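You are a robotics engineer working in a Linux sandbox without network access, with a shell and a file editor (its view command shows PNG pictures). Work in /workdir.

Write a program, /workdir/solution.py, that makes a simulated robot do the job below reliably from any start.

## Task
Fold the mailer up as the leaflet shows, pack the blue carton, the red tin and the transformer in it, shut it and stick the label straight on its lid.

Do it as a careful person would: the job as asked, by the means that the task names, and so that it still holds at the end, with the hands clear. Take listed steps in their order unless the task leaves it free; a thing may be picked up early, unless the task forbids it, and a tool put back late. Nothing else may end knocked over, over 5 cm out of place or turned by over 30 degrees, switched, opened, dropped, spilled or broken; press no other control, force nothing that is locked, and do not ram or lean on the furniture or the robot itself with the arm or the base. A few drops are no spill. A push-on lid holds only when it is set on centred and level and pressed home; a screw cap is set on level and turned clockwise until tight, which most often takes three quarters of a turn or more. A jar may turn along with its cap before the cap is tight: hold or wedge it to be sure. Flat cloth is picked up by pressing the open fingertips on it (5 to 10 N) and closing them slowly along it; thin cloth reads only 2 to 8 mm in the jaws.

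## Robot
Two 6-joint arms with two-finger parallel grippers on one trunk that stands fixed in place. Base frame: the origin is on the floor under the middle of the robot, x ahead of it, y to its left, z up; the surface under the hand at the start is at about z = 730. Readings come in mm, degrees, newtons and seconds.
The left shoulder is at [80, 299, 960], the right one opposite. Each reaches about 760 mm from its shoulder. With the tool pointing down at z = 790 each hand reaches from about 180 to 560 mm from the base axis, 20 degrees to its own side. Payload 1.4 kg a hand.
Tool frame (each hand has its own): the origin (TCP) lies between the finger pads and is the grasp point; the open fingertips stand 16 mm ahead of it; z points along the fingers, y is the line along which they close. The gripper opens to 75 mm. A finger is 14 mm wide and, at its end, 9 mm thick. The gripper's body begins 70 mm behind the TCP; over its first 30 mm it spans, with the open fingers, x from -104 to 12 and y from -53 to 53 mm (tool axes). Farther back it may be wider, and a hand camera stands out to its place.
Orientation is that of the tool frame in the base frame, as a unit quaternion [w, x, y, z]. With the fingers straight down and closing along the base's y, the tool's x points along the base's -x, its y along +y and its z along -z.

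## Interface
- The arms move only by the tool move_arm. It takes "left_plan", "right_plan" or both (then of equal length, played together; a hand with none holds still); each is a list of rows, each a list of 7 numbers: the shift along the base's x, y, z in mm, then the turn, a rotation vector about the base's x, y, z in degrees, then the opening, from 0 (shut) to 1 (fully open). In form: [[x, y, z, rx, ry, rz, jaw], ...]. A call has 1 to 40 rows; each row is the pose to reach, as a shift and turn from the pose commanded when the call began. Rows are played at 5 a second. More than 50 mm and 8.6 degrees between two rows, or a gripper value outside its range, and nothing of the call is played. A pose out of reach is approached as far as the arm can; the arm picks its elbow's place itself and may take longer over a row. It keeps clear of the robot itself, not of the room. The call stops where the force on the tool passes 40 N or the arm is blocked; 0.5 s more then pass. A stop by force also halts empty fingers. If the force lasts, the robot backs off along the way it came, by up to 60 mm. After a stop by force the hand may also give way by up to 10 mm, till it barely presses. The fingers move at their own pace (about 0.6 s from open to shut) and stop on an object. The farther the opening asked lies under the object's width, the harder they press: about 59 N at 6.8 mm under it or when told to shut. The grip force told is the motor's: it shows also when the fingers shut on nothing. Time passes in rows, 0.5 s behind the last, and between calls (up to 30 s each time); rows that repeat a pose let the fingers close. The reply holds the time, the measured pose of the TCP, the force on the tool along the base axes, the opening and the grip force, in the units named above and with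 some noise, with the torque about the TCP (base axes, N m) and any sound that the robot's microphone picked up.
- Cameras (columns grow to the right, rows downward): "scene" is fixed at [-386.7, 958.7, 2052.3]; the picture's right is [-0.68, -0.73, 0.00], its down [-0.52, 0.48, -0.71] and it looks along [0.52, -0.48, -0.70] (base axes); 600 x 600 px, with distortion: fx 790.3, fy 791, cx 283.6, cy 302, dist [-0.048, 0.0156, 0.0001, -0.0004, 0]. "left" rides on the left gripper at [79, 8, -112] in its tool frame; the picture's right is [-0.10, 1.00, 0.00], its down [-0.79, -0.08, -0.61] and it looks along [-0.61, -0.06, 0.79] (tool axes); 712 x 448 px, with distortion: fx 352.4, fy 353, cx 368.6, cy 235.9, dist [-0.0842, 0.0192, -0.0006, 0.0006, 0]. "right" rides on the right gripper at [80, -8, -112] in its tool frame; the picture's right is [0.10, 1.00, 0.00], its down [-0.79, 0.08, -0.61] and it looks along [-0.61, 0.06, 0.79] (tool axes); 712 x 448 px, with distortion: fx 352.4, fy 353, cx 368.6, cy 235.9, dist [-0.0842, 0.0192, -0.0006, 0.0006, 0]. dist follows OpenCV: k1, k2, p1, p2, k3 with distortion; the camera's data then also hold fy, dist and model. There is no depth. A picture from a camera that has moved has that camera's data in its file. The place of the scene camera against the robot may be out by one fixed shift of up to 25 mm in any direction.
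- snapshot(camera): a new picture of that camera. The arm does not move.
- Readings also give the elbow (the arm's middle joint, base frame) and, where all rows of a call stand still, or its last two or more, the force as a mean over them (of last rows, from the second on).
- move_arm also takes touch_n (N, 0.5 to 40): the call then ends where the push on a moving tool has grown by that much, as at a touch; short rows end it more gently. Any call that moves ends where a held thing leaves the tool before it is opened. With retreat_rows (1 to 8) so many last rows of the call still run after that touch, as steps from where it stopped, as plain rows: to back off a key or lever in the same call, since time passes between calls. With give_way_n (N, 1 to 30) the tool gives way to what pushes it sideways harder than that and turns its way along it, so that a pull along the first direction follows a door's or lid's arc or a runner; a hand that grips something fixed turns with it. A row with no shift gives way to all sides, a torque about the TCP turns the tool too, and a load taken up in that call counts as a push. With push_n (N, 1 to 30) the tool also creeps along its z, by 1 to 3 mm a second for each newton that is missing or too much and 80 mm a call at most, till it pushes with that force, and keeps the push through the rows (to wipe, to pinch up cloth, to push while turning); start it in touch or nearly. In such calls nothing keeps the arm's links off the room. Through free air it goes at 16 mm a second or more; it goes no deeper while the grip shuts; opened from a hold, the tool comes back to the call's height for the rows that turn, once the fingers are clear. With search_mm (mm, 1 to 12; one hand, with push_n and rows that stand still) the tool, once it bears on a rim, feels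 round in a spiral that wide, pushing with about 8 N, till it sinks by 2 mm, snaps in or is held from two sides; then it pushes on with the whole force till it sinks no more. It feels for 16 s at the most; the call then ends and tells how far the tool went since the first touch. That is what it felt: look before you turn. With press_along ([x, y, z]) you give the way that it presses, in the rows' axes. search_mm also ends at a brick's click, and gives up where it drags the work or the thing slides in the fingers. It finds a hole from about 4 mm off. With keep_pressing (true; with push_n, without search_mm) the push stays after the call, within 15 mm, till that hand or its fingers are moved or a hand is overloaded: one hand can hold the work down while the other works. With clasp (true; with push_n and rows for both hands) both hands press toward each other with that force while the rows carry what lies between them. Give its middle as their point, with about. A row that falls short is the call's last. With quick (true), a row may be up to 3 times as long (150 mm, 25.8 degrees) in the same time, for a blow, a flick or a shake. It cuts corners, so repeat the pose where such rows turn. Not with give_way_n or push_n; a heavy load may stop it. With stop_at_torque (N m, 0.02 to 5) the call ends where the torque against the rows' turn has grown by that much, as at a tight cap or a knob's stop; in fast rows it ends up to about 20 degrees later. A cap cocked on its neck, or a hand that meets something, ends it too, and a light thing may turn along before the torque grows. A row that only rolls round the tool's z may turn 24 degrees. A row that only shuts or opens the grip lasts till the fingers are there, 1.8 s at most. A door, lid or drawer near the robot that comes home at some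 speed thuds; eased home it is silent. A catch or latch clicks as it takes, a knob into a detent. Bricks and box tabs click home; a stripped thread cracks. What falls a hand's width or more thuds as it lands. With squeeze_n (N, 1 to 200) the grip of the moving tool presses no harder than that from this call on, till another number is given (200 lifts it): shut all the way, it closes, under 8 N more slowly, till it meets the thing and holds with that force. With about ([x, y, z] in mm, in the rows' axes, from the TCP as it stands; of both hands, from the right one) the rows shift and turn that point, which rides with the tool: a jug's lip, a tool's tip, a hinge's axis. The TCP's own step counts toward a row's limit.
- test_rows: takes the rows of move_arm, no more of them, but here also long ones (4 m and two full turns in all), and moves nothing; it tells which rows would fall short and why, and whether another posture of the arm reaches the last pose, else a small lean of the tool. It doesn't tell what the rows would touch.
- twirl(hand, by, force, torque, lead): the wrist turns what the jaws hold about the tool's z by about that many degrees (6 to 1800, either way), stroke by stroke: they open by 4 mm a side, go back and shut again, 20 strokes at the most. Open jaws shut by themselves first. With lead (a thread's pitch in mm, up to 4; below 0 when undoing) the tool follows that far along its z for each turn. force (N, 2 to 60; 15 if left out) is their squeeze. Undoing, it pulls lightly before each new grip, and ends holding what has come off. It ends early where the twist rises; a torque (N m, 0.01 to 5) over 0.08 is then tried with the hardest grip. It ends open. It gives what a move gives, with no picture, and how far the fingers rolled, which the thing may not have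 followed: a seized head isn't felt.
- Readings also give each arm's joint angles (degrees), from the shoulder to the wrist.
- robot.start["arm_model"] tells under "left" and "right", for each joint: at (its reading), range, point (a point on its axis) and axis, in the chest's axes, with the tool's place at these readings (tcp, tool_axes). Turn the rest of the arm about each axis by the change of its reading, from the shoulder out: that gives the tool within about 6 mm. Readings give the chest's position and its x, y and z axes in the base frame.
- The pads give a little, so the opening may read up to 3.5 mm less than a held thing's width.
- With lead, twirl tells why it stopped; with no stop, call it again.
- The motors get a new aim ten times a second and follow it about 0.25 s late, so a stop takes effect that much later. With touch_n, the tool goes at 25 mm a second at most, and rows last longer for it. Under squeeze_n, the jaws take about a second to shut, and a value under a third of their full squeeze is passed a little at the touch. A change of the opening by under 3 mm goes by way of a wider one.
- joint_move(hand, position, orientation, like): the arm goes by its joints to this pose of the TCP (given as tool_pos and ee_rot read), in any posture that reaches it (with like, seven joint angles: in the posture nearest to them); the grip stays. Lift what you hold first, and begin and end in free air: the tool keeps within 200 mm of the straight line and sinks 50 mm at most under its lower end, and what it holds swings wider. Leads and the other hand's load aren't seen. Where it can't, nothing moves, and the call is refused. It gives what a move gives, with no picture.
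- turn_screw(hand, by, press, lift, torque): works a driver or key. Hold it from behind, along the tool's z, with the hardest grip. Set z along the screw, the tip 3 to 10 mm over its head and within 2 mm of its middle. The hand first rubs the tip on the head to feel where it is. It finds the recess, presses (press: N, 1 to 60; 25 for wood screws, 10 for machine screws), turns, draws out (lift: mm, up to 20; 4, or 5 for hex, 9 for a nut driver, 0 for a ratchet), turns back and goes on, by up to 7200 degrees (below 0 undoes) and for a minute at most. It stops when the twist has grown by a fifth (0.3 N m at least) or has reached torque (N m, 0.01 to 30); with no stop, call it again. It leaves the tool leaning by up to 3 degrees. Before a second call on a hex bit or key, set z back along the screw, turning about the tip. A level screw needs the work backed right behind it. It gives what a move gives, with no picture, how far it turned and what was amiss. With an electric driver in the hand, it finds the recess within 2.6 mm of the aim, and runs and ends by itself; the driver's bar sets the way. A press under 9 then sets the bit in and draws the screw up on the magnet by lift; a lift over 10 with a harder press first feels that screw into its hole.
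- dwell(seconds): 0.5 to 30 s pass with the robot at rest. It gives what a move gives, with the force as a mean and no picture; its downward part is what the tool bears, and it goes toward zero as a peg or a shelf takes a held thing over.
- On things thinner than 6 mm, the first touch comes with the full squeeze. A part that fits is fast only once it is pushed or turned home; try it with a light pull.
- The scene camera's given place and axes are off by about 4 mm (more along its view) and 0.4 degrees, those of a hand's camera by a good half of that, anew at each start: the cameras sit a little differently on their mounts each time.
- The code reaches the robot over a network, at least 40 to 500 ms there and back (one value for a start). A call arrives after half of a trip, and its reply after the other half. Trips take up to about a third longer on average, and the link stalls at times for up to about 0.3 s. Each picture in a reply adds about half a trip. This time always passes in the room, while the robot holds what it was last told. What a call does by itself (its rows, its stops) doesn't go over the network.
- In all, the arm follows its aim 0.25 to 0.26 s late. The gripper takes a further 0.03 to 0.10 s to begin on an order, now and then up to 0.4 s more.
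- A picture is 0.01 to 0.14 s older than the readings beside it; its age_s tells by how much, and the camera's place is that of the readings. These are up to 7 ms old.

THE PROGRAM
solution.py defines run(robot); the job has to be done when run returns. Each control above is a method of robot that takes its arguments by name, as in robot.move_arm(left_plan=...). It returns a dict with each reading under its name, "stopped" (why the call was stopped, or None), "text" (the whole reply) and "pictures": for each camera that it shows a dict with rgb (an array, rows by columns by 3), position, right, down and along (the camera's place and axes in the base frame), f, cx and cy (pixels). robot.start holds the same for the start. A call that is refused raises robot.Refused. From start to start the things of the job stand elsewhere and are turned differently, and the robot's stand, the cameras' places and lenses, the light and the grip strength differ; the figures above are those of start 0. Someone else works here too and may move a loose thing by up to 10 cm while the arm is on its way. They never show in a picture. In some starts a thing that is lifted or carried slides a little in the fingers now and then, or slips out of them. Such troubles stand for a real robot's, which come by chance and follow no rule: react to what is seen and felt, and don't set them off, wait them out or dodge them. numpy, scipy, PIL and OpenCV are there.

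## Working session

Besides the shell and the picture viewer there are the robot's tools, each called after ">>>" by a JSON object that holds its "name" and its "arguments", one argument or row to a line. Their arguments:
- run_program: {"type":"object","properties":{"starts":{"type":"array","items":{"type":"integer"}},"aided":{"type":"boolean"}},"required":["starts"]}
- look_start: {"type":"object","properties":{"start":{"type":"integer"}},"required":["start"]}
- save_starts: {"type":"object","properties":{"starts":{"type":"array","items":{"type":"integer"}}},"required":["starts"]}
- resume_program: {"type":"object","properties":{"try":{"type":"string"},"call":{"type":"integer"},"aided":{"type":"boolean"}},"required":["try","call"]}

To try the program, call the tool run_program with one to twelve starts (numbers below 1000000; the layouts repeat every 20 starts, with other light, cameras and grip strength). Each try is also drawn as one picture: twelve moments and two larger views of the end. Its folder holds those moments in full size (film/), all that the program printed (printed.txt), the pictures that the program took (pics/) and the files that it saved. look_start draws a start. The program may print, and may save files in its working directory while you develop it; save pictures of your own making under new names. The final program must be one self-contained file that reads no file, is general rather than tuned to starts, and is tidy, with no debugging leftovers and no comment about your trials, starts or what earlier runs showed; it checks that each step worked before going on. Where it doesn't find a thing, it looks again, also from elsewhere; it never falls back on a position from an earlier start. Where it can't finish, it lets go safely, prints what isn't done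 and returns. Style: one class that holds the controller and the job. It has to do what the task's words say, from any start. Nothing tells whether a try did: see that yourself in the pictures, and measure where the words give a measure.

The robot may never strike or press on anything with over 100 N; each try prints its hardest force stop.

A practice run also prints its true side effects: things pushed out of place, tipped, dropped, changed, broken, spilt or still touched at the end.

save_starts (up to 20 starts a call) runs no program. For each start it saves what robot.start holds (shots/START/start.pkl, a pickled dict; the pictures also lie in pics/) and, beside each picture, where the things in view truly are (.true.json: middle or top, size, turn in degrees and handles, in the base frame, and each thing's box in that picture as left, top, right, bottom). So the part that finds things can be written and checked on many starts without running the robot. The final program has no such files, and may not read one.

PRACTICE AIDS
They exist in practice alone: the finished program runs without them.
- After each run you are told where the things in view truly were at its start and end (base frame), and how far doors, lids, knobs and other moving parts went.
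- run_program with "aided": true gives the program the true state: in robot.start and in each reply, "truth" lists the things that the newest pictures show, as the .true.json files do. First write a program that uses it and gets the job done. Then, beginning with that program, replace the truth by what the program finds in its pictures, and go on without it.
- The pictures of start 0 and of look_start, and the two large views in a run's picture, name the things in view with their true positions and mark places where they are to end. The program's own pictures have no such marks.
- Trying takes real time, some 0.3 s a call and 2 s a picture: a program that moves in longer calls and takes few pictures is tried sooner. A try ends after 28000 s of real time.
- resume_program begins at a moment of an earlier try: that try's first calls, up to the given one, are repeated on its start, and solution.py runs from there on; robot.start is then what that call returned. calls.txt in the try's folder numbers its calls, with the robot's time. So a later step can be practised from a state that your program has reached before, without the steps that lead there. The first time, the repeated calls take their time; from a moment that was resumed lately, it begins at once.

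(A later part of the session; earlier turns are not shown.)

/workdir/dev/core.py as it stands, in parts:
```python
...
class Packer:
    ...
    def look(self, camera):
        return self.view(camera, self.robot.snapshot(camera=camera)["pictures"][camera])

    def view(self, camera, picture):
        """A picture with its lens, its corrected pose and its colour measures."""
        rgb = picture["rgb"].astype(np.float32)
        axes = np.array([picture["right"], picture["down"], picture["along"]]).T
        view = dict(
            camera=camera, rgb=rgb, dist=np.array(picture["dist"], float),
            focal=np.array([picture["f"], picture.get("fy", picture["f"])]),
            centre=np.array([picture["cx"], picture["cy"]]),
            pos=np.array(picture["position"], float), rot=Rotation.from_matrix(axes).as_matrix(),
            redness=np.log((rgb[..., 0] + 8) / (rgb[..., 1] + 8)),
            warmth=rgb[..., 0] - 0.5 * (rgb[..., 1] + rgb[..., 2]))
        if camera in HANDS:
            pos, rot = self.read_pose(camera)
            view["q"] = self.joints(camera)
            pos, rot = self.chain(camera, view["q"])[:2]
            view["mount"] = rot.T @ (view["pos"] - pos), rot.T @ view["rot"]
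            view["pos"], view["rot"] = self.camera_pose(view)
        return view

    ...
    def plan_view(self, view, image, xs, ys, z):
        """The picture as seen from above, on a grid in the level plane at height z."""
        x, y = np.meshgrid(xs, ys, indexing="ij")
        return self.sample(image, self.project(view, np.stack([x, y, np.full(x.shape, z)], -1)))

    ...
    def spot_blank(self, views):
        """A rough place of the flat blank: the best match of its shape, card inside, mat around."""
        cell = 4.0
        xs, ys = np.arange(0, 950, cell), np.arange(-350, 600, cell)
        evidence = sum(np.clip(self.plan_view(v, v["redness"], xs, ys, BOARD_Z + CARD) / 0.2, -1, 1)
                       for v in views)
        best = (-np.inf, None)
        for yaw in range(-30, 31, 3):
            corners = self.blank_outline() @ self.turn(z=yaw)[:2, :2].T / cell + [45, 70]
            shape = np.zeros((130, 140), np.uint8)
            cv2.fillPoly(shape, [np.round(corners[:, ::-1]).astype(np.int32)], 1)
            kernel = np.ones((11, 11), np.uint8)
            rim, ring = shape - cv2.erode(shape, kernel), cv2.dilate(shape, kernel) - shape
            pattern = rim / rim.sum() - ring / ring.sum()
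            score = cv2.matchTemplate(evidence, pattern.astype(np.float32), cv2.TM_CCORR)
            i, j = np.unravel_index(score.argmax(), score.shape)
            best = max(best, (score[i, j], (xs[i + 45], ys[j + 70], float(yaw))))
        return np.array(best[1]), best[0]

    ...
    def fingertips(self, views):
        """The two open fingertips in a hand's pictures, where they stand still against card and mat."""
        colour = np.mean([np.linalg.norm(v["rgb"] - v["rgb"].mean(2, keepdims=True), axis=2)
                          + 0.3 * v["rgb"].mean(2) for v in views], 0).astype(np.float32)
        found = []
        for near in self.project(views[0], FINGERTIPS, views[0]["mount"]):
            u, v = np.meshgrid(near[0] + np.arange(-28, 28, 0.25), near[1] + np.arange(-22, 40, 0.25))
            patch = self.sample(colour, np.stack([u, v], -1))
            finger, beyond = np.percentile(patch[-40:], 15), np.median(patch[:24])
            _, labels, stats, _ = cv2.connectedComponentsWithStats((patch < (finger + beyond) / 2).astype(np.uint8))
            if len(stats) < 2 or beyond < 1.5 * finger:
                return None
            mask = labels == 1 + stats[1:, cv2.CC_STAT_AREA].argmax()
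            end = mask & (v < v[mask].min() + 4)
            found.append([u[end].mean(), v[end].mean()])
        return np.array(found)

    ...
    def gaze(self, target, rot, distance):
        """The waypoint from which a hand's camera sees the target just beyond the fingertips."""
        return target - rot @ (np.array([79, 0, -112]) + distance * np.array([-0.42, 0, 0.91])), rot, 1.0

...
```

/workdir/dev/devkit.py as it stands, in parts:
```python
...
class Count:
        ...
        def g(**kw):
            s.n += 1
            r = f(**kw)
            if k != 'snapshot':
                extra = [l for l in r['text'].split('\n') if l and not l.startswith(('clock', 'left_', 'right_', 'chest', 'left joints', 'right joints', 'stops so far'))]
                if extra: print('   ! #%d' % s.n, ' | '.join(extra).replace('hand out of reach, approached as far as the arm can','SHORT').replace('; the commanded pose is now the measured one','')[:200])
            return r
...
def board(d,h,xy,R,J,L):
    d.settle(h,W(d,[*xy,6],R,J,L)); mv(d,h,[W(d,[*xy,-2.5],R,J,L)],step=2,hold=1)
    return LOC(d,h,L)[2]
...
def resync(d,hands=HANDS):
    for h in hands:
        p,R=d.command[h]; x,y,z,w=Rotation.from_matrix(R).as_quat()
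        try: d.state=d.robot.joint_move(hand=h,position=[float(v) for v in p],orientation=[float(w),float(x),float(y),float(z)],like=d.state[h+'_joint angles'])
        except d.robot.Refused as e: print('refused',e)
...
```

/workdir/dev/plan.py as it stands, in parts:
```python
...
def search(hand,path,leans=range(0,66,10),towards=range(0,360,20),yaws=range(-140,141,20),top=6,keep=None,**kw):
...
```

```bash
cd /workdir; mkdir -p src; cat > src/a_head.py <<'E'
"""Folds a roll-end mailer, packs three goods in it, shuts it and sticks the label on its lid.

Lengths are in mm, angles in degrees, forces in N. The mailer's frame has its origin under the middle
of the floor panel, x toward the lid and y to the left. A fold angle is 0 where the card lies flat.
"""
import re
from collections import namedtuple

import cv2
import numpy as np
from scipy.optimize import least_squares
from scipy.spatial.transform import Rotation

Waypoint = namedtuple("Waypoint", "pos rot jaw push", defaults=[np.zeros(3)])
Panel = namedtuple("Panel", "parent pivot axis outline")

HANDS = ("left", "right")
SIDE = {"left": 1, "right": -1}
OTHER = {"left": "right", "right": "left"}
JOINTS = [0, 1, 3, 4, 5, 6]
STIFFNESS = np.array([290, 300, 320, 16, 15.5, 9])
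DOWN = np.diag([-1.0, 1.0, -1.0])
WIDE = 75.0
TIP = 16.0
FINGERTIPS = np.array([[5.3, -39.5, 15.2], [5.3, 39.5, 15.2]])

BOARD_Z = 741.0
CARD = 2.6
EAR = [(62, 90), (115.5, 90), (113.5, 120), (99.5, 146), (66, 146), (62, 142)]
WING = [(119, 82), (226.2, 82), (208.1, 131.8), (168, 131.8), (151.3, 122.6), (137.3, 112.6), (128.2, 103.9), (122, 94)]
PANELS = {
    "floor": Panel(None, None, None, [(-59, -93), (59, -93), (59, 93), (-59, 93)]),
    "front": Panel("floor", (-59, 0), (0, 1, 0), [(-117.5, -90), (-59, -90), (-59, 90), (-117.5, 90)]),
    "back": Panel("floor", (59, 0), (0, -1, 0), [(59, -90), (117.5, -90), (117.5, 90), (59, 90)]),
    "lid": Panel("back", (117.5, 0), (0, -1, 0), [(117.5, -82), (232, -82), (232, 82), (117.5, 82)]),
    "flap": Panel("lid", (232, 0), (0, -1, 0), [
        (232, -78), (265, -78), (274, -75), (281, -69), (284, -60), (284, 60), (281, 69), (274, 75), (265, 78), (232, 78)]),
    **{f"{hand} {name}": Panel(parent.format(hand), (0, side * outline[0][1]), (side, 0, 0), np.multiply(outline, [1, side]))
       for hand, side in SIDE.items() for name, parent, outline in (
           ("front ear", "front", np.multiply(EAR, [-1, 1])),
           ("back ear", "back", EAR),
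           ("wing", "lid", WING),
           ("outer", "floor", [(-60.5, 93), (60.5, 93), (60.5, 151.5), (-60.5, 151.5)]),
           ("top", "{} outer", [(-56.7, 151.5), (56.7, 151.5), (56.4, 158.5), (-56.4, 158.5)]),
           ("inner", "{} top", [(-56.4, 158.5), (56.4, 158.5), (53.7, 215.6), (-53.7, 215.6)]))}}

E
cat > src/b_core.py <<'E'

class Packer:
    """The controller of both arms and the job."""

    class Failed(Exception):
        """A step of the job could not be done."""

    def __init__(self, robot):
        self.robot = robot
        self.state = robot.start
        self.chest = np.array(robot.start["chest position"], float)
        self.model = {h: self.read_model(robot.start["arm_model"][h]) for h in HANDS}
        self.error = {h: np.zeros(21) for h in HANDS}
        self.command = {h: self.read_pose(h) for h in HANDS}
        self.jaw = dict.fromkeys(HANDS, WIDE)
        self.goal = dict.fromkeys(HANDS)
        self.drifted = False
        self.clicked = False
        self.marks = self.outline_marks()
        self.box = np.zeros(3)
        self.home = np.zeros(3)
        self.folds = dict.fromkeys(PANELS, 0.0)

    # ---- geometry

    @staticmethod
    def sin(angle):
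        return np.sin(np.radians(angle))

    @staticmethod
    def cos(angle):
        return np.cos(np.radians(angle))

    @staticmethod
    def unit(v):
        v = np.asarray(v, float)
        return v / (np.linalg.norm(v, axis=-1, keepdims=True) + 1e-12)

    @staticmethod
    def about(axis, radians):
        x, y, z = axis
        k = np.array([[0, -z, y], [z, 0, -x], [-y, x, 0]])
        return np.eye(3) + np.sin(radians) * k + (1 - np.cos(radians)) * k @ k

    def turn(self, x=0.0, y=0.0, z=0.0):
        return self.about(self.unit([x, y, z]), np.radians(np.linalg.norm([x, y, z])))

    @staticmethod
    def turn_between(a, b):
        """The rotation vector that takes orientation a to b."""
        return Rotation.from_matrix(b @ a.T).as_rotvec(degrees=True)

    def tilt(self, pitch, lean, yaw):
        """The tool pointing down, turned by yaw, then its rear end leant toward +y and pitched toward +x."""
        return self.turn(y=pitch) @ self.turn(x=-lean) @ self.turn(z=yaw) @ DOWN

    def blend(self, start, end, share):
        return self.turn(*(np.clip(share, 0, 1) * self.turn_between(start, end))) @ start

    # ---- the mailer's shape

    def frames(self, folds):
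        """Each panel's turn and shift in the mailer's frame."""
        frames = {"floor": (np.eye(3), np.zeros(3))}
        for name, panel in PANELS.items():
            if panel.parent:
                rot, shift = frames[panel.parent]
                fold = self.about(panel.axis, np.radians(folds.get(name, 0)))
                pivot = np.array([*panel.pivot, CARD / 2])
                frames[name] = rot @ fold, rot @ (pivot - fold @ pivot) + shift
        return frames

    def on(self, panel, folds, point, lying="floor"):
        """Where a point of the flat blank is at these folds, with one panel lying on the board."""
        frames = self.frames(folds)
        (rot, shift), (base, origin) = frames[panel], frames[lying]
        return (rot @ point + shift - origin) @ base

    def normal(self, panel, folds):
        """The direction in which a panel folds on."""
        return self.frames(folds)[panel][0][:, 2]

    def placed(self, points, box=None):
        """Points of the mailer's frame in the room."""
        x, y, yaw = self.box if box is None else box
        return np.asarray(points, float) @ self.turn(z=yaw).T + [x, y, BOARD_Z]

    def local(self, points):
        """Points of the room in the mailer's frame."""
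        return (points - self.placed([0, 0, 0])) @ self.turn(z=self.box[2])

    # ---- the arms' kinematics

    def read_model(self, model):
        return dict(
            at=np.radians(model["at"])[JOINTS], range=np.radians(np.add(model["range"], [1, -1]))[JOINTS],
            point=np.array(model["point"])[JOINTS] + self.chest,
            axis=self.unit(np.array(model["axis"])[JOINTS]), tcp=np.array(model["tcp"]) + self.chest,
            axes=Rotation.from_matrix(np.array(model["tool_axes"]).T).as_matrix())

    def read_pose(self, hand):
        w, x, y, z = self.state[hand + "_ee_rot"]
        return np.array(self.state[hand + "_tool_pos"], float), Rotation.from_quat([x, y, z, w]).as_matrix()

    def chain(self, hand, q):
        """The tool's pose and each joint's point and axis at these angles."""
        model = self.model[hand]
        rot, shift, points, axes = np.eye(3), np.zeros(3), [], []
        for point, axis, angle in zip(model["point"], model["axis"], q - model["at"]):
            point, axis = rot @ point + shift, rot @ axis
            step = self.about(axis, angle)
            rot, shift = step @ rot, step @ (shift - point) + point
            points.append(point)
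            axes.append(axis)
        return rot @ model["tcp"] + shift, rot @ model["axes"], np.array(points), np.array(axes)

    def solve(self, hand, pos, rot, q):
        """Joint angles for a pose, searched from q, and what is left of the error."""
        limits = self.model[hand]["range"]
        for _ in range(60):
            p, r, points, axes = self.chain(hand, q)
            miss = np.r_[pos - p, np.radians(self.turn_between(r, rot)) * 200]
            if np.linalg.norm(miss) < 0.03:
                break
            jac = np.vstack([np.cross(axes, p - points).T, 200 * axes.T])
            free = ~(((q <= limits[:, 0]) & (jac.T @ miss < 0)) | ((q >= limits[:, 1]) & (jac.T @ miss > 0)))
            jac = jac * free
            step = np.linalg.solve(jac.T @ jac + 25 * np.eye(6), jac.T @ miss)
            q = np.clip(q + step * 0.3 / max(0.3, np.abs(step).max()), limits[:, 0], limits[:, 1])
        return q, np.linalg.norm(miss)

    def joints(self, hand):
        q = np.radians(self.state[hand + "_joint angles"])[JOINTS]
        return self.solve(hand, *self.read_pose(hand), q)[0]

    def true_pose(self, hand, q, error=None):
        """Where the tool really is at these joint readings.

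        The error holds the joints' offsets, the shift and lean of the arm's base, the shift and turn
        of the camera on its mount, and the shift of the fingertips."""
        error = self.error[hand] if error is None else error
        pos, rot = self.chain(hand, q + np.radians(error[:6]))[:2]
        base, lean = self.model[hand]["point"][0], self.turn(*error[9:12])
        return lean @ (pos + rot @ error[18:21] - base) + base + error[6:9], lean @ rot

    def true_joints(self, hand, pos, rot, q):
        """The joint readings at which the tool really has this pose, and the miss."""
        error = self.error[hand]
        base, lean = self.model[hand]["point"][0], self.turn(*error[9:12])
        offset = np.radians(error[:6])
        pos = lean.T @ (pos - rot @ error[18:21] - base - error[6:9]) + base
        limits = self.model[hand]["range"]
        self.model[hand]["range"] = limits + offset[:, None]
        q, miss = self.solve(hand, pos, lean.T @ rot, q + offset)
        self.model[hand]["range"] = limits
        return q - offset, miss

    def pose(self, hand):
        return self.true_pose(hand, self.joints(hand))

    def aim(self, hand):
        """The true pose that the hand is now commanded to."""
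        return self.true_pose(hand, self.solve(hand, *self.command[hand], self.joints(hand))[0])

    def fingertip(self, hand, on_tool=(0, 0, TIP)):
        """Where a point of the tool is, in the mailer's frame."""
        pos, rot = self.pose(hand)
        return self.local(pos + rot @ on_tool)

    def room_in_joints(self, hand, pos, rot):
        """How far the joints stay from their ends at this pose; below zero where it is out of reach."""
        q, miss = self.true_joints(hand, pos, rot, self.model[hand]["at"])
        limits = self.model[hand]["range"]
        room = np.degrees(np.r_[q - limits[:, 0], limits[:, 1] - q, q[2] - np.radians(21)]).min()
        return room if miss < 0.5 else -miss

    def width(self, hand):
        return self.state[hand + "_width"]

    # ---- motion

    def at(self, point, rot, jaw=0.0, on_tool=(0, 0, TIP), push=(0, 0, 0)):
        """The waypoint that puts a point of the tool at a point of the mailer's frame, pushing as told."""
        yaw = self.turn(z=self.box[2])
        return Waypoint(self.placed(point) - yaw @ rot @ on_tool, yaw @ rot, jaw, yaw @ push)

    @staticmethod
    def moved(waypoint, shift=(0, 0, 0), back=0.0):
        """The waypoint shifted in the room and drawn back along the fingers."""
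        return waypoint._replace(pos=waypoint.pos + shift - back * waypoint.rot[:, 2])

    def go(self, hand, path, **options):
        self.move({hand: path}, **options)

    def both(self, path_of, **options):
        self.move({hand: path_of(hand) for hand in HANDS}, **options)

    def move(self, paths, step=35.0, hold=0, **options):
        """Takes one hand or both through lists of waypoints, and then holds still for some rows."""
        last = {h: self.goal[h] or Waypoint(*self.aim(h), self.jaw[h]) for h in paths}
        joints = {h: self.joints(h) for h in paths}
        rows = []
        for k in range(max(map(len, paths.values()))):
            goal = {h: Waypoint(*path[min(k, len(path) - 1)]) for h, path in paths.items()}
            swings = {h: self.swing(h, last[h], goal[h], joints[h]) for h in paths}
            count = int(np.ceil(max(max(
                np.linalg.norm(goal[h].pos - last[h].pos) / step, swings[h][0] / 7,
                np.linalg.norm(goal[h].push - last[h].push) / 4, 0.5) for h in paths)))
            for share in np.arange(1, count + 1) / count:
                row = {}
                for h in paths:
                    pos = last[h].pos + share * (goal[h].pos - last[h].pos)
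                    push = last[h].push + share * (goal[h].push - last[h].push)
                    joints[h], miss = self.true_joints(h, pos, swings[h][1](share), joints[h])
                    if miss > 40:
                        raise self.Failed(f"the {h} hand cannot reach {np.round(pos)}")
                    row[h] = Waypoint(*self.chain(h, self.braced(h, joints[h], push))[:2], goal[h].jaw)
                rows.append(row)
            last = goal
        self.goal.update(last)
        self.play(rows + rows[-1:] * hold, **options)

    def swing(self, hand, start, goal, q):
        """How far the tool turns between two waypoints, and its orientation on the way.

        A wide turn follows the joints, so that the wrist takes the way round that it can."""
        turn = np.linalg.norm(self.turn_between(start.rot, goal.rot))
        if turn < 60:
            return turn, lambda share: self.blend(start.rot, goal.rot, share)
        end = self.true_joints(hand, goal.pos, goal.rot, self.model[hand]["at"])[0]

        def between(share):
            return self.true_pose(hand, q + share * (end - q))[1] if share < 1 else goal.rot

        return 10 * max(np.linalg.norm(self.turn_between(between(k / 10), between((k + 1) / 10)))
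                        for k in range(10)), between

    def braced(self, hand, q, push):
        """The joint command under which the soft joints stay at q while the fingertips push."""
        pos, rot, points, axes = self.chain(hand, q)
        q = q + np.cross(axes, pos + TIP * rot[:, 2] - points) @ push / 1000 / STIFFNESS
        return np.clip(q, *self.model[hand]["range"].T)

    def spaced(self, rows):
        """The rows, with more between them where a step would be longer than the robot takes."""
        last, spaced = {h: Waypoint(*self.command[h], 0) for h in HANDS}, []
        for row in rows:
            count = int(max(max(np.linalg.norm(w.pos - last[h].pos) / 48,
                                np.linalg.norm(self.turn_between(last[h].rot, w.rot)) / 8.4) for h, w in row.items())) + 1
            spaced += [{h: Waypoint(last[h].pos + share * (w.pos - last[h].pos), self.blend(last[h].rot, w.rot, share), w.jaw)
                        for h, w in row.items()} for share in np.arange(1, count + 1) / count]
            last.update(row)
        return spaced

    def play(self, rows, **options):
        """Plays rows of commanded poses, and goes on where card leaving the jaws has cut a call short."""
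        cuts = 0
        while rows:
            rows = self.spaced(rows)
            part = rows[:40]
            self.state = self.robot.move_arm(**options, **{
                h + "_plan": [[float(v) for v in (*(row[h].pos - self.command[h][0]),
                                                  *self.turn_between(self.command[h][1], row[h].rot), row[h].jaw / WIDE)]
                              for row in part] for h in part[0]})
            self.clicked |= "click" in self.state["text"]
            stopped = self.state["stopped"] or ("out of reach" in self.state["text"] and "a pose was out of reach")
            if not stopped:
                for h, last in part[-1].items():
                    self.command[h], self.jaw[h] = last[:2], last.jaw
                rows = rows[40:]
                continue
            named = re.search(r"row (\d+)", self.state["text"])
            still = {h: Waypoint(*self.command[h], self.jaw[h]) for h in HANDS}
            rows = [{**still, **row} for row in rows[(int(named.group(1)) if named else len(part)) - 1:]]
            for h in HANDS:
                self.command[h], self.jaw[h] = self.read_pose(h), rows[0][h].jaw
            self.drifted, cuts = True, cuts + 1
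            if "left the tool" not in stopped or cuts > 4:
                self.goal = dict.fromkeys(HANDS)
                raise self.Failed(stopped)

    def wait(self, seconds):
        self.state = self.robot.dwell(seconds=seconds)
        self.clicked |= "click" in self.state["text"]

    def resync(self):
        """After a stop, tells the robot anew which poses its free hands are commanded to."""
        for hand in HANDS * self.drifted:
            pos, rot = self.command[hand]
            try:
                self.state = self.robot.joint_move(
                    hand=hand, position=pos.tolist(), orientation=np.roll(Rotation.from_matrix(rot).as_quat(), 1).tolist(),
                    like=self.state[hand + "_joint angles"])
            except self.robot.Refused:
                return
        self.drifted = False

    def settle(self, hand, goal, tolerance=0.6, tries=3):
        """Goes to a waypoint in free air, takes out what the soft joints leave of the way, and tells how much."""
        self.go(hand, [goal], hold=1)
        for _ in range(tries):
            now, aim = self.pose(hand), self.aim(hand)
            if np.linalg.norm(goal.pos - now[0]) < tolerance:
                break
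            self.go(hand, [(aim[0] + 0.8 * (goal.pos - now[0]), aim[1], goal.jaw)], hold=1)
        return self.aim(hand)[0] - goal.pos

    def here(self, hand, jaw=None):
        return Waypoint(*self.pose(hand), self.jaw[hand] if jaw is None else jaw)

    def parked(self, hand):
        return Waypoint(np.array([270.0, SIDE[hand] * 340 + 50, 1000.0]), DOWN, self.jaw[hand])

    def via(self, hand, rot, jaw=0.0):
        """The way to a new orientation: a wide turn is made upright and well beside the mailer."""
        def upright(r):
            return self.about(self.unit(np.cross(r[:, 2], [0, 0, -1])), np.arccos(np.clip(-r[2, 2], -1, 1))) @ r

        now, then = upright(self.aim(hand)[1]), upright(rot)
        if np.linalg.norm(self.turn_between(now, then)) < 50:
            return []
        beside = self.placed([0, SIDE[hand] * 245, 165])
        return [Waypoint(beside, now, jaw), Waypoint(beside, then, jaw)]

    def reach(self, hand, path, **options):
        self.go(hand, self.via(hand, path[0].rot, path[0].jaw) + path, **options)

E
cat > src/c_vision.py <<'E'
    # ---- cameras

    def look(self, camera):
        return self.view(camera, self.robot.snapshot(camera=camera)["pictures"][camera])

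    def view(self, camera, picture):
        """A picture with its lens, its corrected pose and its colour measures."""
        rgb = picture["rgb"].astype(np.float32)
        axes = np.array([picture["right"], picture["down"], picture["along"]]).T
        view = dict(
            camera=camera, rgb=rgb, dist=np.array(picture["dist"], float),
            focal=np.array([picture["f"], picture.get("fy", picture["f"])]),
            centre=np.array([picture["cx"], picture["cy"]]),
            pos=np.array(picture["position"], float), rot=Rotation.from_matrix(axes).as_matrix(),
            redness=np.log((rgb[..., 0] + 8) / (rgb[..., 1] + 8)),
            warmth=rgb[..., 0] - 0.5 * (rgb[..., 1] + rgb[..., 2]))
        view["card"] = (view["redness"] > 0.15).astype(np.float32) - (view["redness"] < -0.1)
        if camera in HANDS:
            view["q"] = self.joints(camera)
            pos, rot = self.chain(camera, view["q"])[:2]
            view["mount"] = rot.T @ (view["pos"] - pos), rot.T @ view["rot"]
            view["pos"], view["rot"] = self.camera_pose(view)
        return view

    def camera_pose(self, view, error=None):
        error = self.error[view["camera"]] if error is None else error
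        pos, rot = self.true_pose(view["camera"], view["q"], error)
        offset, axes = view["mount"]
        return pos + rot @ (offset + error[12:15]), rot @ self.turn(*error[15:18]) @ axes

    @staticmethod
    def project(view, points, pose=None):
        pos, rot = pose or (view["pos"], view["rot"])
        c = (np.asarray(points, float) - pos) @ rot
        x, y = (np.clip(c[..., i] / np.maximum(c[..., 2], 1e-3), -9, 9) for i in (0, 1))
        k1, k2, p1, p2, k3 = view["dist"]
        r2 = np.minimum(x * x + y * y, 3.0)
        gain = 1 + r2 * (k1 + r2 * (k2 + r2 * k3))
        u = x * gain + 2 * p1 * x * y + p2 * (r2 + 2 * x * x)
        v = y * gain + p1 * (r2 + 2 * y * y) + 2 * p2 * x * y
        return np.stack([u, v], -1) * view["focal"] + view["centre"]

    @staticmethod
    def sample(image, pixels):
        pixels = np.clip(pixels, -99, 9999).astype(np.float32)
        return cv2.remap(image, pixels[..., 0], pixels[..., 1], cv2.INTER_LINEAR)

    @staticmethod
    def hull_mask(view, shapes):
        """The pixels that the convex shapes around these sets of pixels cover."""
        mask = np.zeros(view["card"].shape, np.uint8)
        for pixels in shapes:
            cv2.fillConvexPoly(mask, cv2.convexHull(np.round(8 * pixels.reshape(-1, 2)).astype(np.int32)), 1, shift=3)
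        return mask

    def plan_view(self, view, image, xs, ys, z):
        """The picture as seen from above, on a grid in the level plane at height z."""
        x, y = np.meshgrid(xs, ys, indexing="ij")
        return self.sample(image, self.project(view, np.stack([x, y, np.full(x.shape, z)], -1)))

    def gaze(self, target, rot, distance):
        """The waypoint from which a hand's camera sees the target just beyond the fingertips."""
        return Waypoint(target - rot @ (np.array([79, 0, -112]) + distance * np.array([-0.42, 0, 0.91])), rot, WIDE)

    # ---- seeing the mailer

    def outline_marks(self):
        """Points along each panel's outline on the flat blank: panel, place, and the directions along and out."""
        marks = []
        for index, panel in enumerate(PANELS.values()):
            outline = np.c_[panel.outline, np.zeros(len(panel.outline))]
            for a, b in zip(outline, np.roll(outline, -1, 0)):
                along, count = self.unit(b - a), int(np.linalg.norm(b - a) / 5)
                out = np.cross(along, [0, 0, 1])
                out *= np.sign(out @ (a - outline.mean(0)))
                marks += [(index, a + (k + 0.5) / count * (b - a), along, out) for k in range(count)]
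        return [np.array(column) for column in zip(*marks)]

    def folded(self, panels, points, box, folds):
        """Where points of the flat blank, each on the panel of its index, are in the room."""
        rots, shifts = map(np.array, zip(*self.frames(folds).values()))
        return self.placed(np.einsum("nij,...nj->...ni", rots[panels], points) + shifts[panels], box)

    def silhouette(self, view, box, folds, pose=None):
        shapes = []
        for (rot, shift), panel in zip(self.frames(folds).values(), PANELS.values()):
            corners = np.array([(*p, z) for z in (0, CARD) for p in panel.outline])
            corners = np.vstack([corners, (corners + np.roll(corners, 1, 0)) / 2])
            shapes.append(self.project(view, self.placed(corners @ rot.T + shift, box), pose))
        return self.hull_mask(view, shapes)

    def edges(self, view, box, folds, reach, pose=None):
        """Where card meets mat near the model's silhouette: panels, blank points, pixels and their normals."""
        panels, points, along, out = self.marks
        pixels, ahead, outside, upper = self.project(view, self.folded(
            panels, np.array([points, points + along, points + out, points + [0, 0, CARD]]), box, folds), pose)
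        across = self.unit(ahead - pixels)[:, ::-1] * [1, -1]
        across *= np.sign(np.sum(across * (outside - pixels), 1))[:, None]
        top = np.sum(across * (upper - pixels), 1) > 0
        pixels, points = np.where(top[:, None], upper, pixels), points + np.outer(top, [0, 0, CARD])
        covered = self.sample(self.silhouette(view, box, folds, pose), pixels + np.multiply.outer([2.5, 8], across))
        keep = ~covered.any(0) & np.all((pixels > 8) & (pixels < np.subtract(view["card"].shape[::-1], 8)), axis=1)
        keep[0] = True
        panels, points, pixels, across = panels[keep], points[keep], pixels[keep], across[keep]
        steps = np.arange(-reach - 6, reach + 6.01, 0.5)
        grid = pixels[:, None] + steps[None, :, None] * across[:, None]
        red, warm = (sum(self.sample(view[key], grid + k * across[:, None, ::-1] * [1, -1]) for k in (-1, 0, 1)) / 3
                     for key in ("redness", "warmth"))
        i = np.arange(12, len(steps) - 12)
        drop = warm[:, i - 2] - warm[:, i + 2]
        score = drop * ((red[:, i - 6] > 0.12) & (np.minimum(red[:, i + 8], red[:, i + 12]) < -0.08))
        rows, peak = np.arange(len(points)), np.clip(score.argmax(1), 1, len(i) - 2)
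        before, best, after = (drop[rows, peak + k] for k in (-1, 0, 1))
        shift = steps[i][peak] + np.clip((before - after) / np.minimum(before - 2 * best + after, -1e-6), -2, 2) / 4
        good = score[rows, peak] > 5
        return panels[good], points[good], (pixels + shift[:, None] * across)[good], across[good]

    def misfit(self, view, edges, box, folds, pose=None):
        panels, points, found, across = edges
        return np.sum((self.project(view, self.folded(panels, points, box, folds), pose) - found) * across, 1)

    def fit_mailer(self, views, box, loose):
        """The mailer's place and its loose folds that fit the views best, and the number of edge points that agree."""
        start = np.r_[box, [self.folds[name] for name in loose]]
        spread = np.r_[30, 30, 15, np.full(len(loose), 4.0)]
        x, agree = start, 0

        def folds_at(x):
            return {**self.folds, **dict(zip(loose, x[3:]))}

        for reach in (30, 20, 12, 7, 4):
            edges = [self.edges(view, x[:3], folds_at(x), reach) for view in views]
            fit = least_squares(lambda x: np.concatenate(
                [self.misfit(v, e, x[:3], folds_at(x)) for v, e in zip(views, edges)] + [(x - start) / spread]),
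                x, loss="cauchy", f_scale=max(1.0, reach / 5), max_nfev=12)
            x, agree = fit.x, np.sum(np.abs(fit.fun[:-len(x)]) < 1.8)
        return x[:3], folds_at(x), agree

    def likeness(self, view, box, folds):
        """How well the view shows card just inside the model's silhouette and mat just outside."""
        mask, kernel = self.silhouette(view, box, folds), np.ones((17, 17), np.uint8)
        return np.sum(view["card"] * (2.0 * mask - cv2.erode(mask, kernel) - cv2.dilate(mask, kernel)))

    def lookout(self, hand):
        return self.at([-20, SIDE[hand] * 230, 170], self.tilt(0, SIDE[hand] * 22, SIDE[hand] * -90), WIDE)

    def locate(self, loose=(), hands=HANDS):
        """Looks at the mailer from beside it and updates its place and the folds named; returns the views."""
        for _ in range(3):
            paths = {h: self.via(h, self.lookout(h).rot, WIDE) + [self.lookout(h)] for h in hands}
            self.move(paths, hold=1)
            if len(hands) == 2:
                self.resync()
            views = [self.look(h) for h in hands]
            box, folds, agree = self.fit_mailer(views, self.box, loose)
            if agree >= 35 * len(views):
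                self.box, self.folds = box, folds
                return views
            around = [self.box + [x, y, 0] for x in range(-108, 109, 12) for y in range(-108, 109, 12)]
            self.box = max(around, key=lambda box: sum(self.likeness(v, box, self.folds) for v in views))
        raise self.Failed("the mailer is not seen in the shape that it should have")

    def support(self, views, folds, rather_than):
        """From -1 to 1, how far the views speak for some fold angles and against others."""
        votes = pixels = 0
        for view in views:
            one, other = (self.silhouette(view, self.box, {**self.folds, **f}).astype(int) for f in (folds, rather_than))
            votes += np.sum(view["card"] * (one - other))
            pixels += np.sum(np.abs(view["card"] * (one - other)))
        return votes / (pixels + 100)

    # ---- calibration, with the flat blank as the target

    def spot_blank(self, views):
        """A rough place of the flat blank: the best match of its shape, card inside, mat around."""
        cell = 4.0
        xs, ys = np.arange(0, 950, cell), np.arange(-350, 600, cell)
        evidence = sum(np.clip(self.plan_view(v, v["redness"], xs, ys, BOARD_Z + CARD) / 0.2, -1, 1) for v in views)
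        best = (-np.inf, None)
        for yaw in range(-30, 31, 3):
            shape, kernel = np.zeros((130, 140), np.uint8), np.ones((11, 11), np.uint8)
            for panel in PANELS.values():
                corners = np.array(panel.outline) @ self.turn(z=yaw)[:2, :2].T / cell + [45, 70]
                cv2.fillPoly(shape, [np.round(corners[:, ::-1]).astype(np.int32)], 1)
            rim, ring = shape - cv2.erode(shape, kernel), cv2.dilate(shape, kernel) - shape
            score = cv2.matchTemplate(evidence, (rim / rim.sum() - ring / ring.sum()).astype(np.float32), cv2.TM_CCORR)
            i, j = np.unravel_index(score.argmax(), score.shape)
            best = max(best, (score[i, j], (xs[i + 45], ys[j + 70], float(yaw))))
        return np.array(best[1])

    def match_blank(self, view):
        """Adds the blank's edges to a view whose pose is only roughly known; tells whether enough of them agree."""
        pos, rot = view["pos"], view["rot"]
        for reach in (30, 20, 12, 6, 3):
            edges = self.edges(view, self.box, {}, reach, (pos, rot))
            if len(edges[0]) < 40:
                return False
            pull = np.repeat([1, 3], 3) * (0.01 if reach < 10 else 0.1)
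            fit = least_squares(
                lambda x: np.r_[self.misfit(view, edges, self.box, {}, (pos + x[:3], self.turn(*x[3:]) @ rot)), x * pull],
                np.zeros(6), loss="cauchy", f_scale=max(0.5, reach / 5))
            pos, rot = pos + fit.x[:3], self.turn(*fit.x[3:]) @ rot
        close = np.abs(fit.fun[:-6]) < 1.2
        view["edges"] = [part[close] for part in edges]
        return close.sum() >= 50 and close.mean() > 0.7

    def fingertips_seen(self, views):
        """The two open fingertips in a hand's pictures, where they stand still against card and mat."""
        colour = np.mean([np.linalg.norm(v["rgb"] - v["rgb"].mean(2, keepdims=True), axis=2)
                          + 0.3 * v["rgb"].mean(2) for v in views], 0).astype(np.float32)
        found = []
        for near in self.project(views[0], FINGERTIPS, views[0]["mount"]):
            u, v = np.meshgrid(near[0] + np.arange(-28, 28, 0.25), near[1] + np.arange(-22, 40, 0.25))
            patch = self.sample(colour, np.stack([u, v], -1))
            finger, beyond = np.percentile(patch[-40:], 15), np.median(patch[:24])
            _, labels, stats, _ = cv2.connectedComponentsWithStats((patch < (finger + beyond) / 2).astype(np.uint8))
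            if len(stats) < 2 or beyond < 1.5 * finger:
                return None
            mask = labels == 1 + stats[1:, cv2.CC_STAT_AREA].argmax()
            end = mask & (v < v[mask].min() + 4)
            found.append([u[end].mean(), v[end].mean()])
        return np.array(found)

    def fit_arms(self, views):
        """Fits both arms' errors and the blank's place to the matched views; returns each view's misfit."""
        spread = np.repeat([0.4, 3, 8, 0.3, 1.5, 0.25, 3], 3)
        prior = np.r_[spread, spread, 100, 100, 30]
        centre = np.r_[np.zeros(42), self.box]
        own = {h: [v for v in views if v["camera"] == h] for h in HANDS}
        tips = {h: self.fingertips_seen(own[h]) if len(own[h]) > 3 else None for h in HANDS}

        def errors(x):
            return {"left": x[:21], "right": x[21:42]}

        def of_views(x):
            for view in views:
                _, points, found, across = view["edges"]
                pixels = self.project(view, self.placed(points, x[42:]), self.camera_pose(view, errors(x)[view["camera"]]))
                yield np.sum((pixels - found) * across, 1) / np.sqrt(len(points))

        def of_tips(x):
            for hand, error in errors(x).items():
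                if tips[hand] is not None:
                    offset, axes = own[hand][0]["mount"]
                    mount = offset + error[12:15], self.turn(*error[15:18]) @ axes
                    yield 0.7 * (self.project(own[hand][0], FINGERTIPS, mount) - tips[hand]).ravel()

        fit = least_squares(lambda x: np.concatenate([*of_views(x), *of_tips(x), 0.25 * (x - centre) / prior]),
                            np.r_[self.error["left"], self.error["right"], self.box], x_scale=prior, max_nfev=12)
        self.error, self.box = errors(fit.x), fit.x[42:]
        self.goal = dict.fromkeys(HANDS)
        return np.array([np.linalg.norm(r) for r in of_views(fit.x)])

    def study_blank(self, hand, views):
        """Adds views of the blank from many postures of one arm."""
        side = SIDE[hand]
        for yaw, pitch, roll, ahead, distance in (
                (0, 10, 0, 10, 320), (-40, 5, 0, 20, 290), (-80, -15, 0, 20, 260), (-50, -30, -20, 60, 240),
                (0, -20, -25, 90, 240), (35, 0, -30, 30, 260), (0, 15, 10, 0, 230), (-30, 0, 25, 20, 250),
                (0, -30, 0, 130, 230)):
            rot = self.turn(z=side * yaw) @ self.tilt(pitch, -side * roll, 0)
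            goals = (self.gaze(self.placed([ahead - back, side * (20 + back), 0]), rot, distance) for back in range(0, 81, 20))
            goal = next((g for g in goals if self.room_in_joints(hand, g.pos, g.rot) > 3), None)
            if goal:
                self.go(hand, [goal], hold=1)
                view = self.look(hand)
                if self.match_blank(view):
                    views.append(view)
                    if sum(v["camera"] == hand for v in views) in (1, 3):
                        self.fit_arms(views)
        self.go(hand, [self.parked(hand)])

    def calibrate(self):
        """Finds the blank, and from views of it how the arms' readings differ from their true poses."""
        first = [self.view(camera, picture) for camera, picture in self.robot.start["pictures"].items()]
        self.both(lambda hand: [self.parked(hand)])
        for _ in range(3):
            self.box, views = self.spot_blank(first), []
            for hand in HANDS:
                self.study_blank(hand, views)
            if all(sum(v["camera"] == h for v in views) >= 5 for h in HANDS) and self.fit_arms(views).max() < 3:
                self.home = self.box.copy()
                return
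            self.error = {h: np.zeros(21) for h in HANDS}
            self.both(lambda hand: [self.gaze(np.array([400.0, 50 + SIDE[hand] * 150, BOARD_Z]), DOWN, 380)], hold=1)
            first = [self.look(camera) for camera in ("scene", *HANDS)]
            self.both(lambda hand: [self.parked(hand)])
        raise self.Failed("the flat mailer was not found")

E
```

```text
(no output)
```

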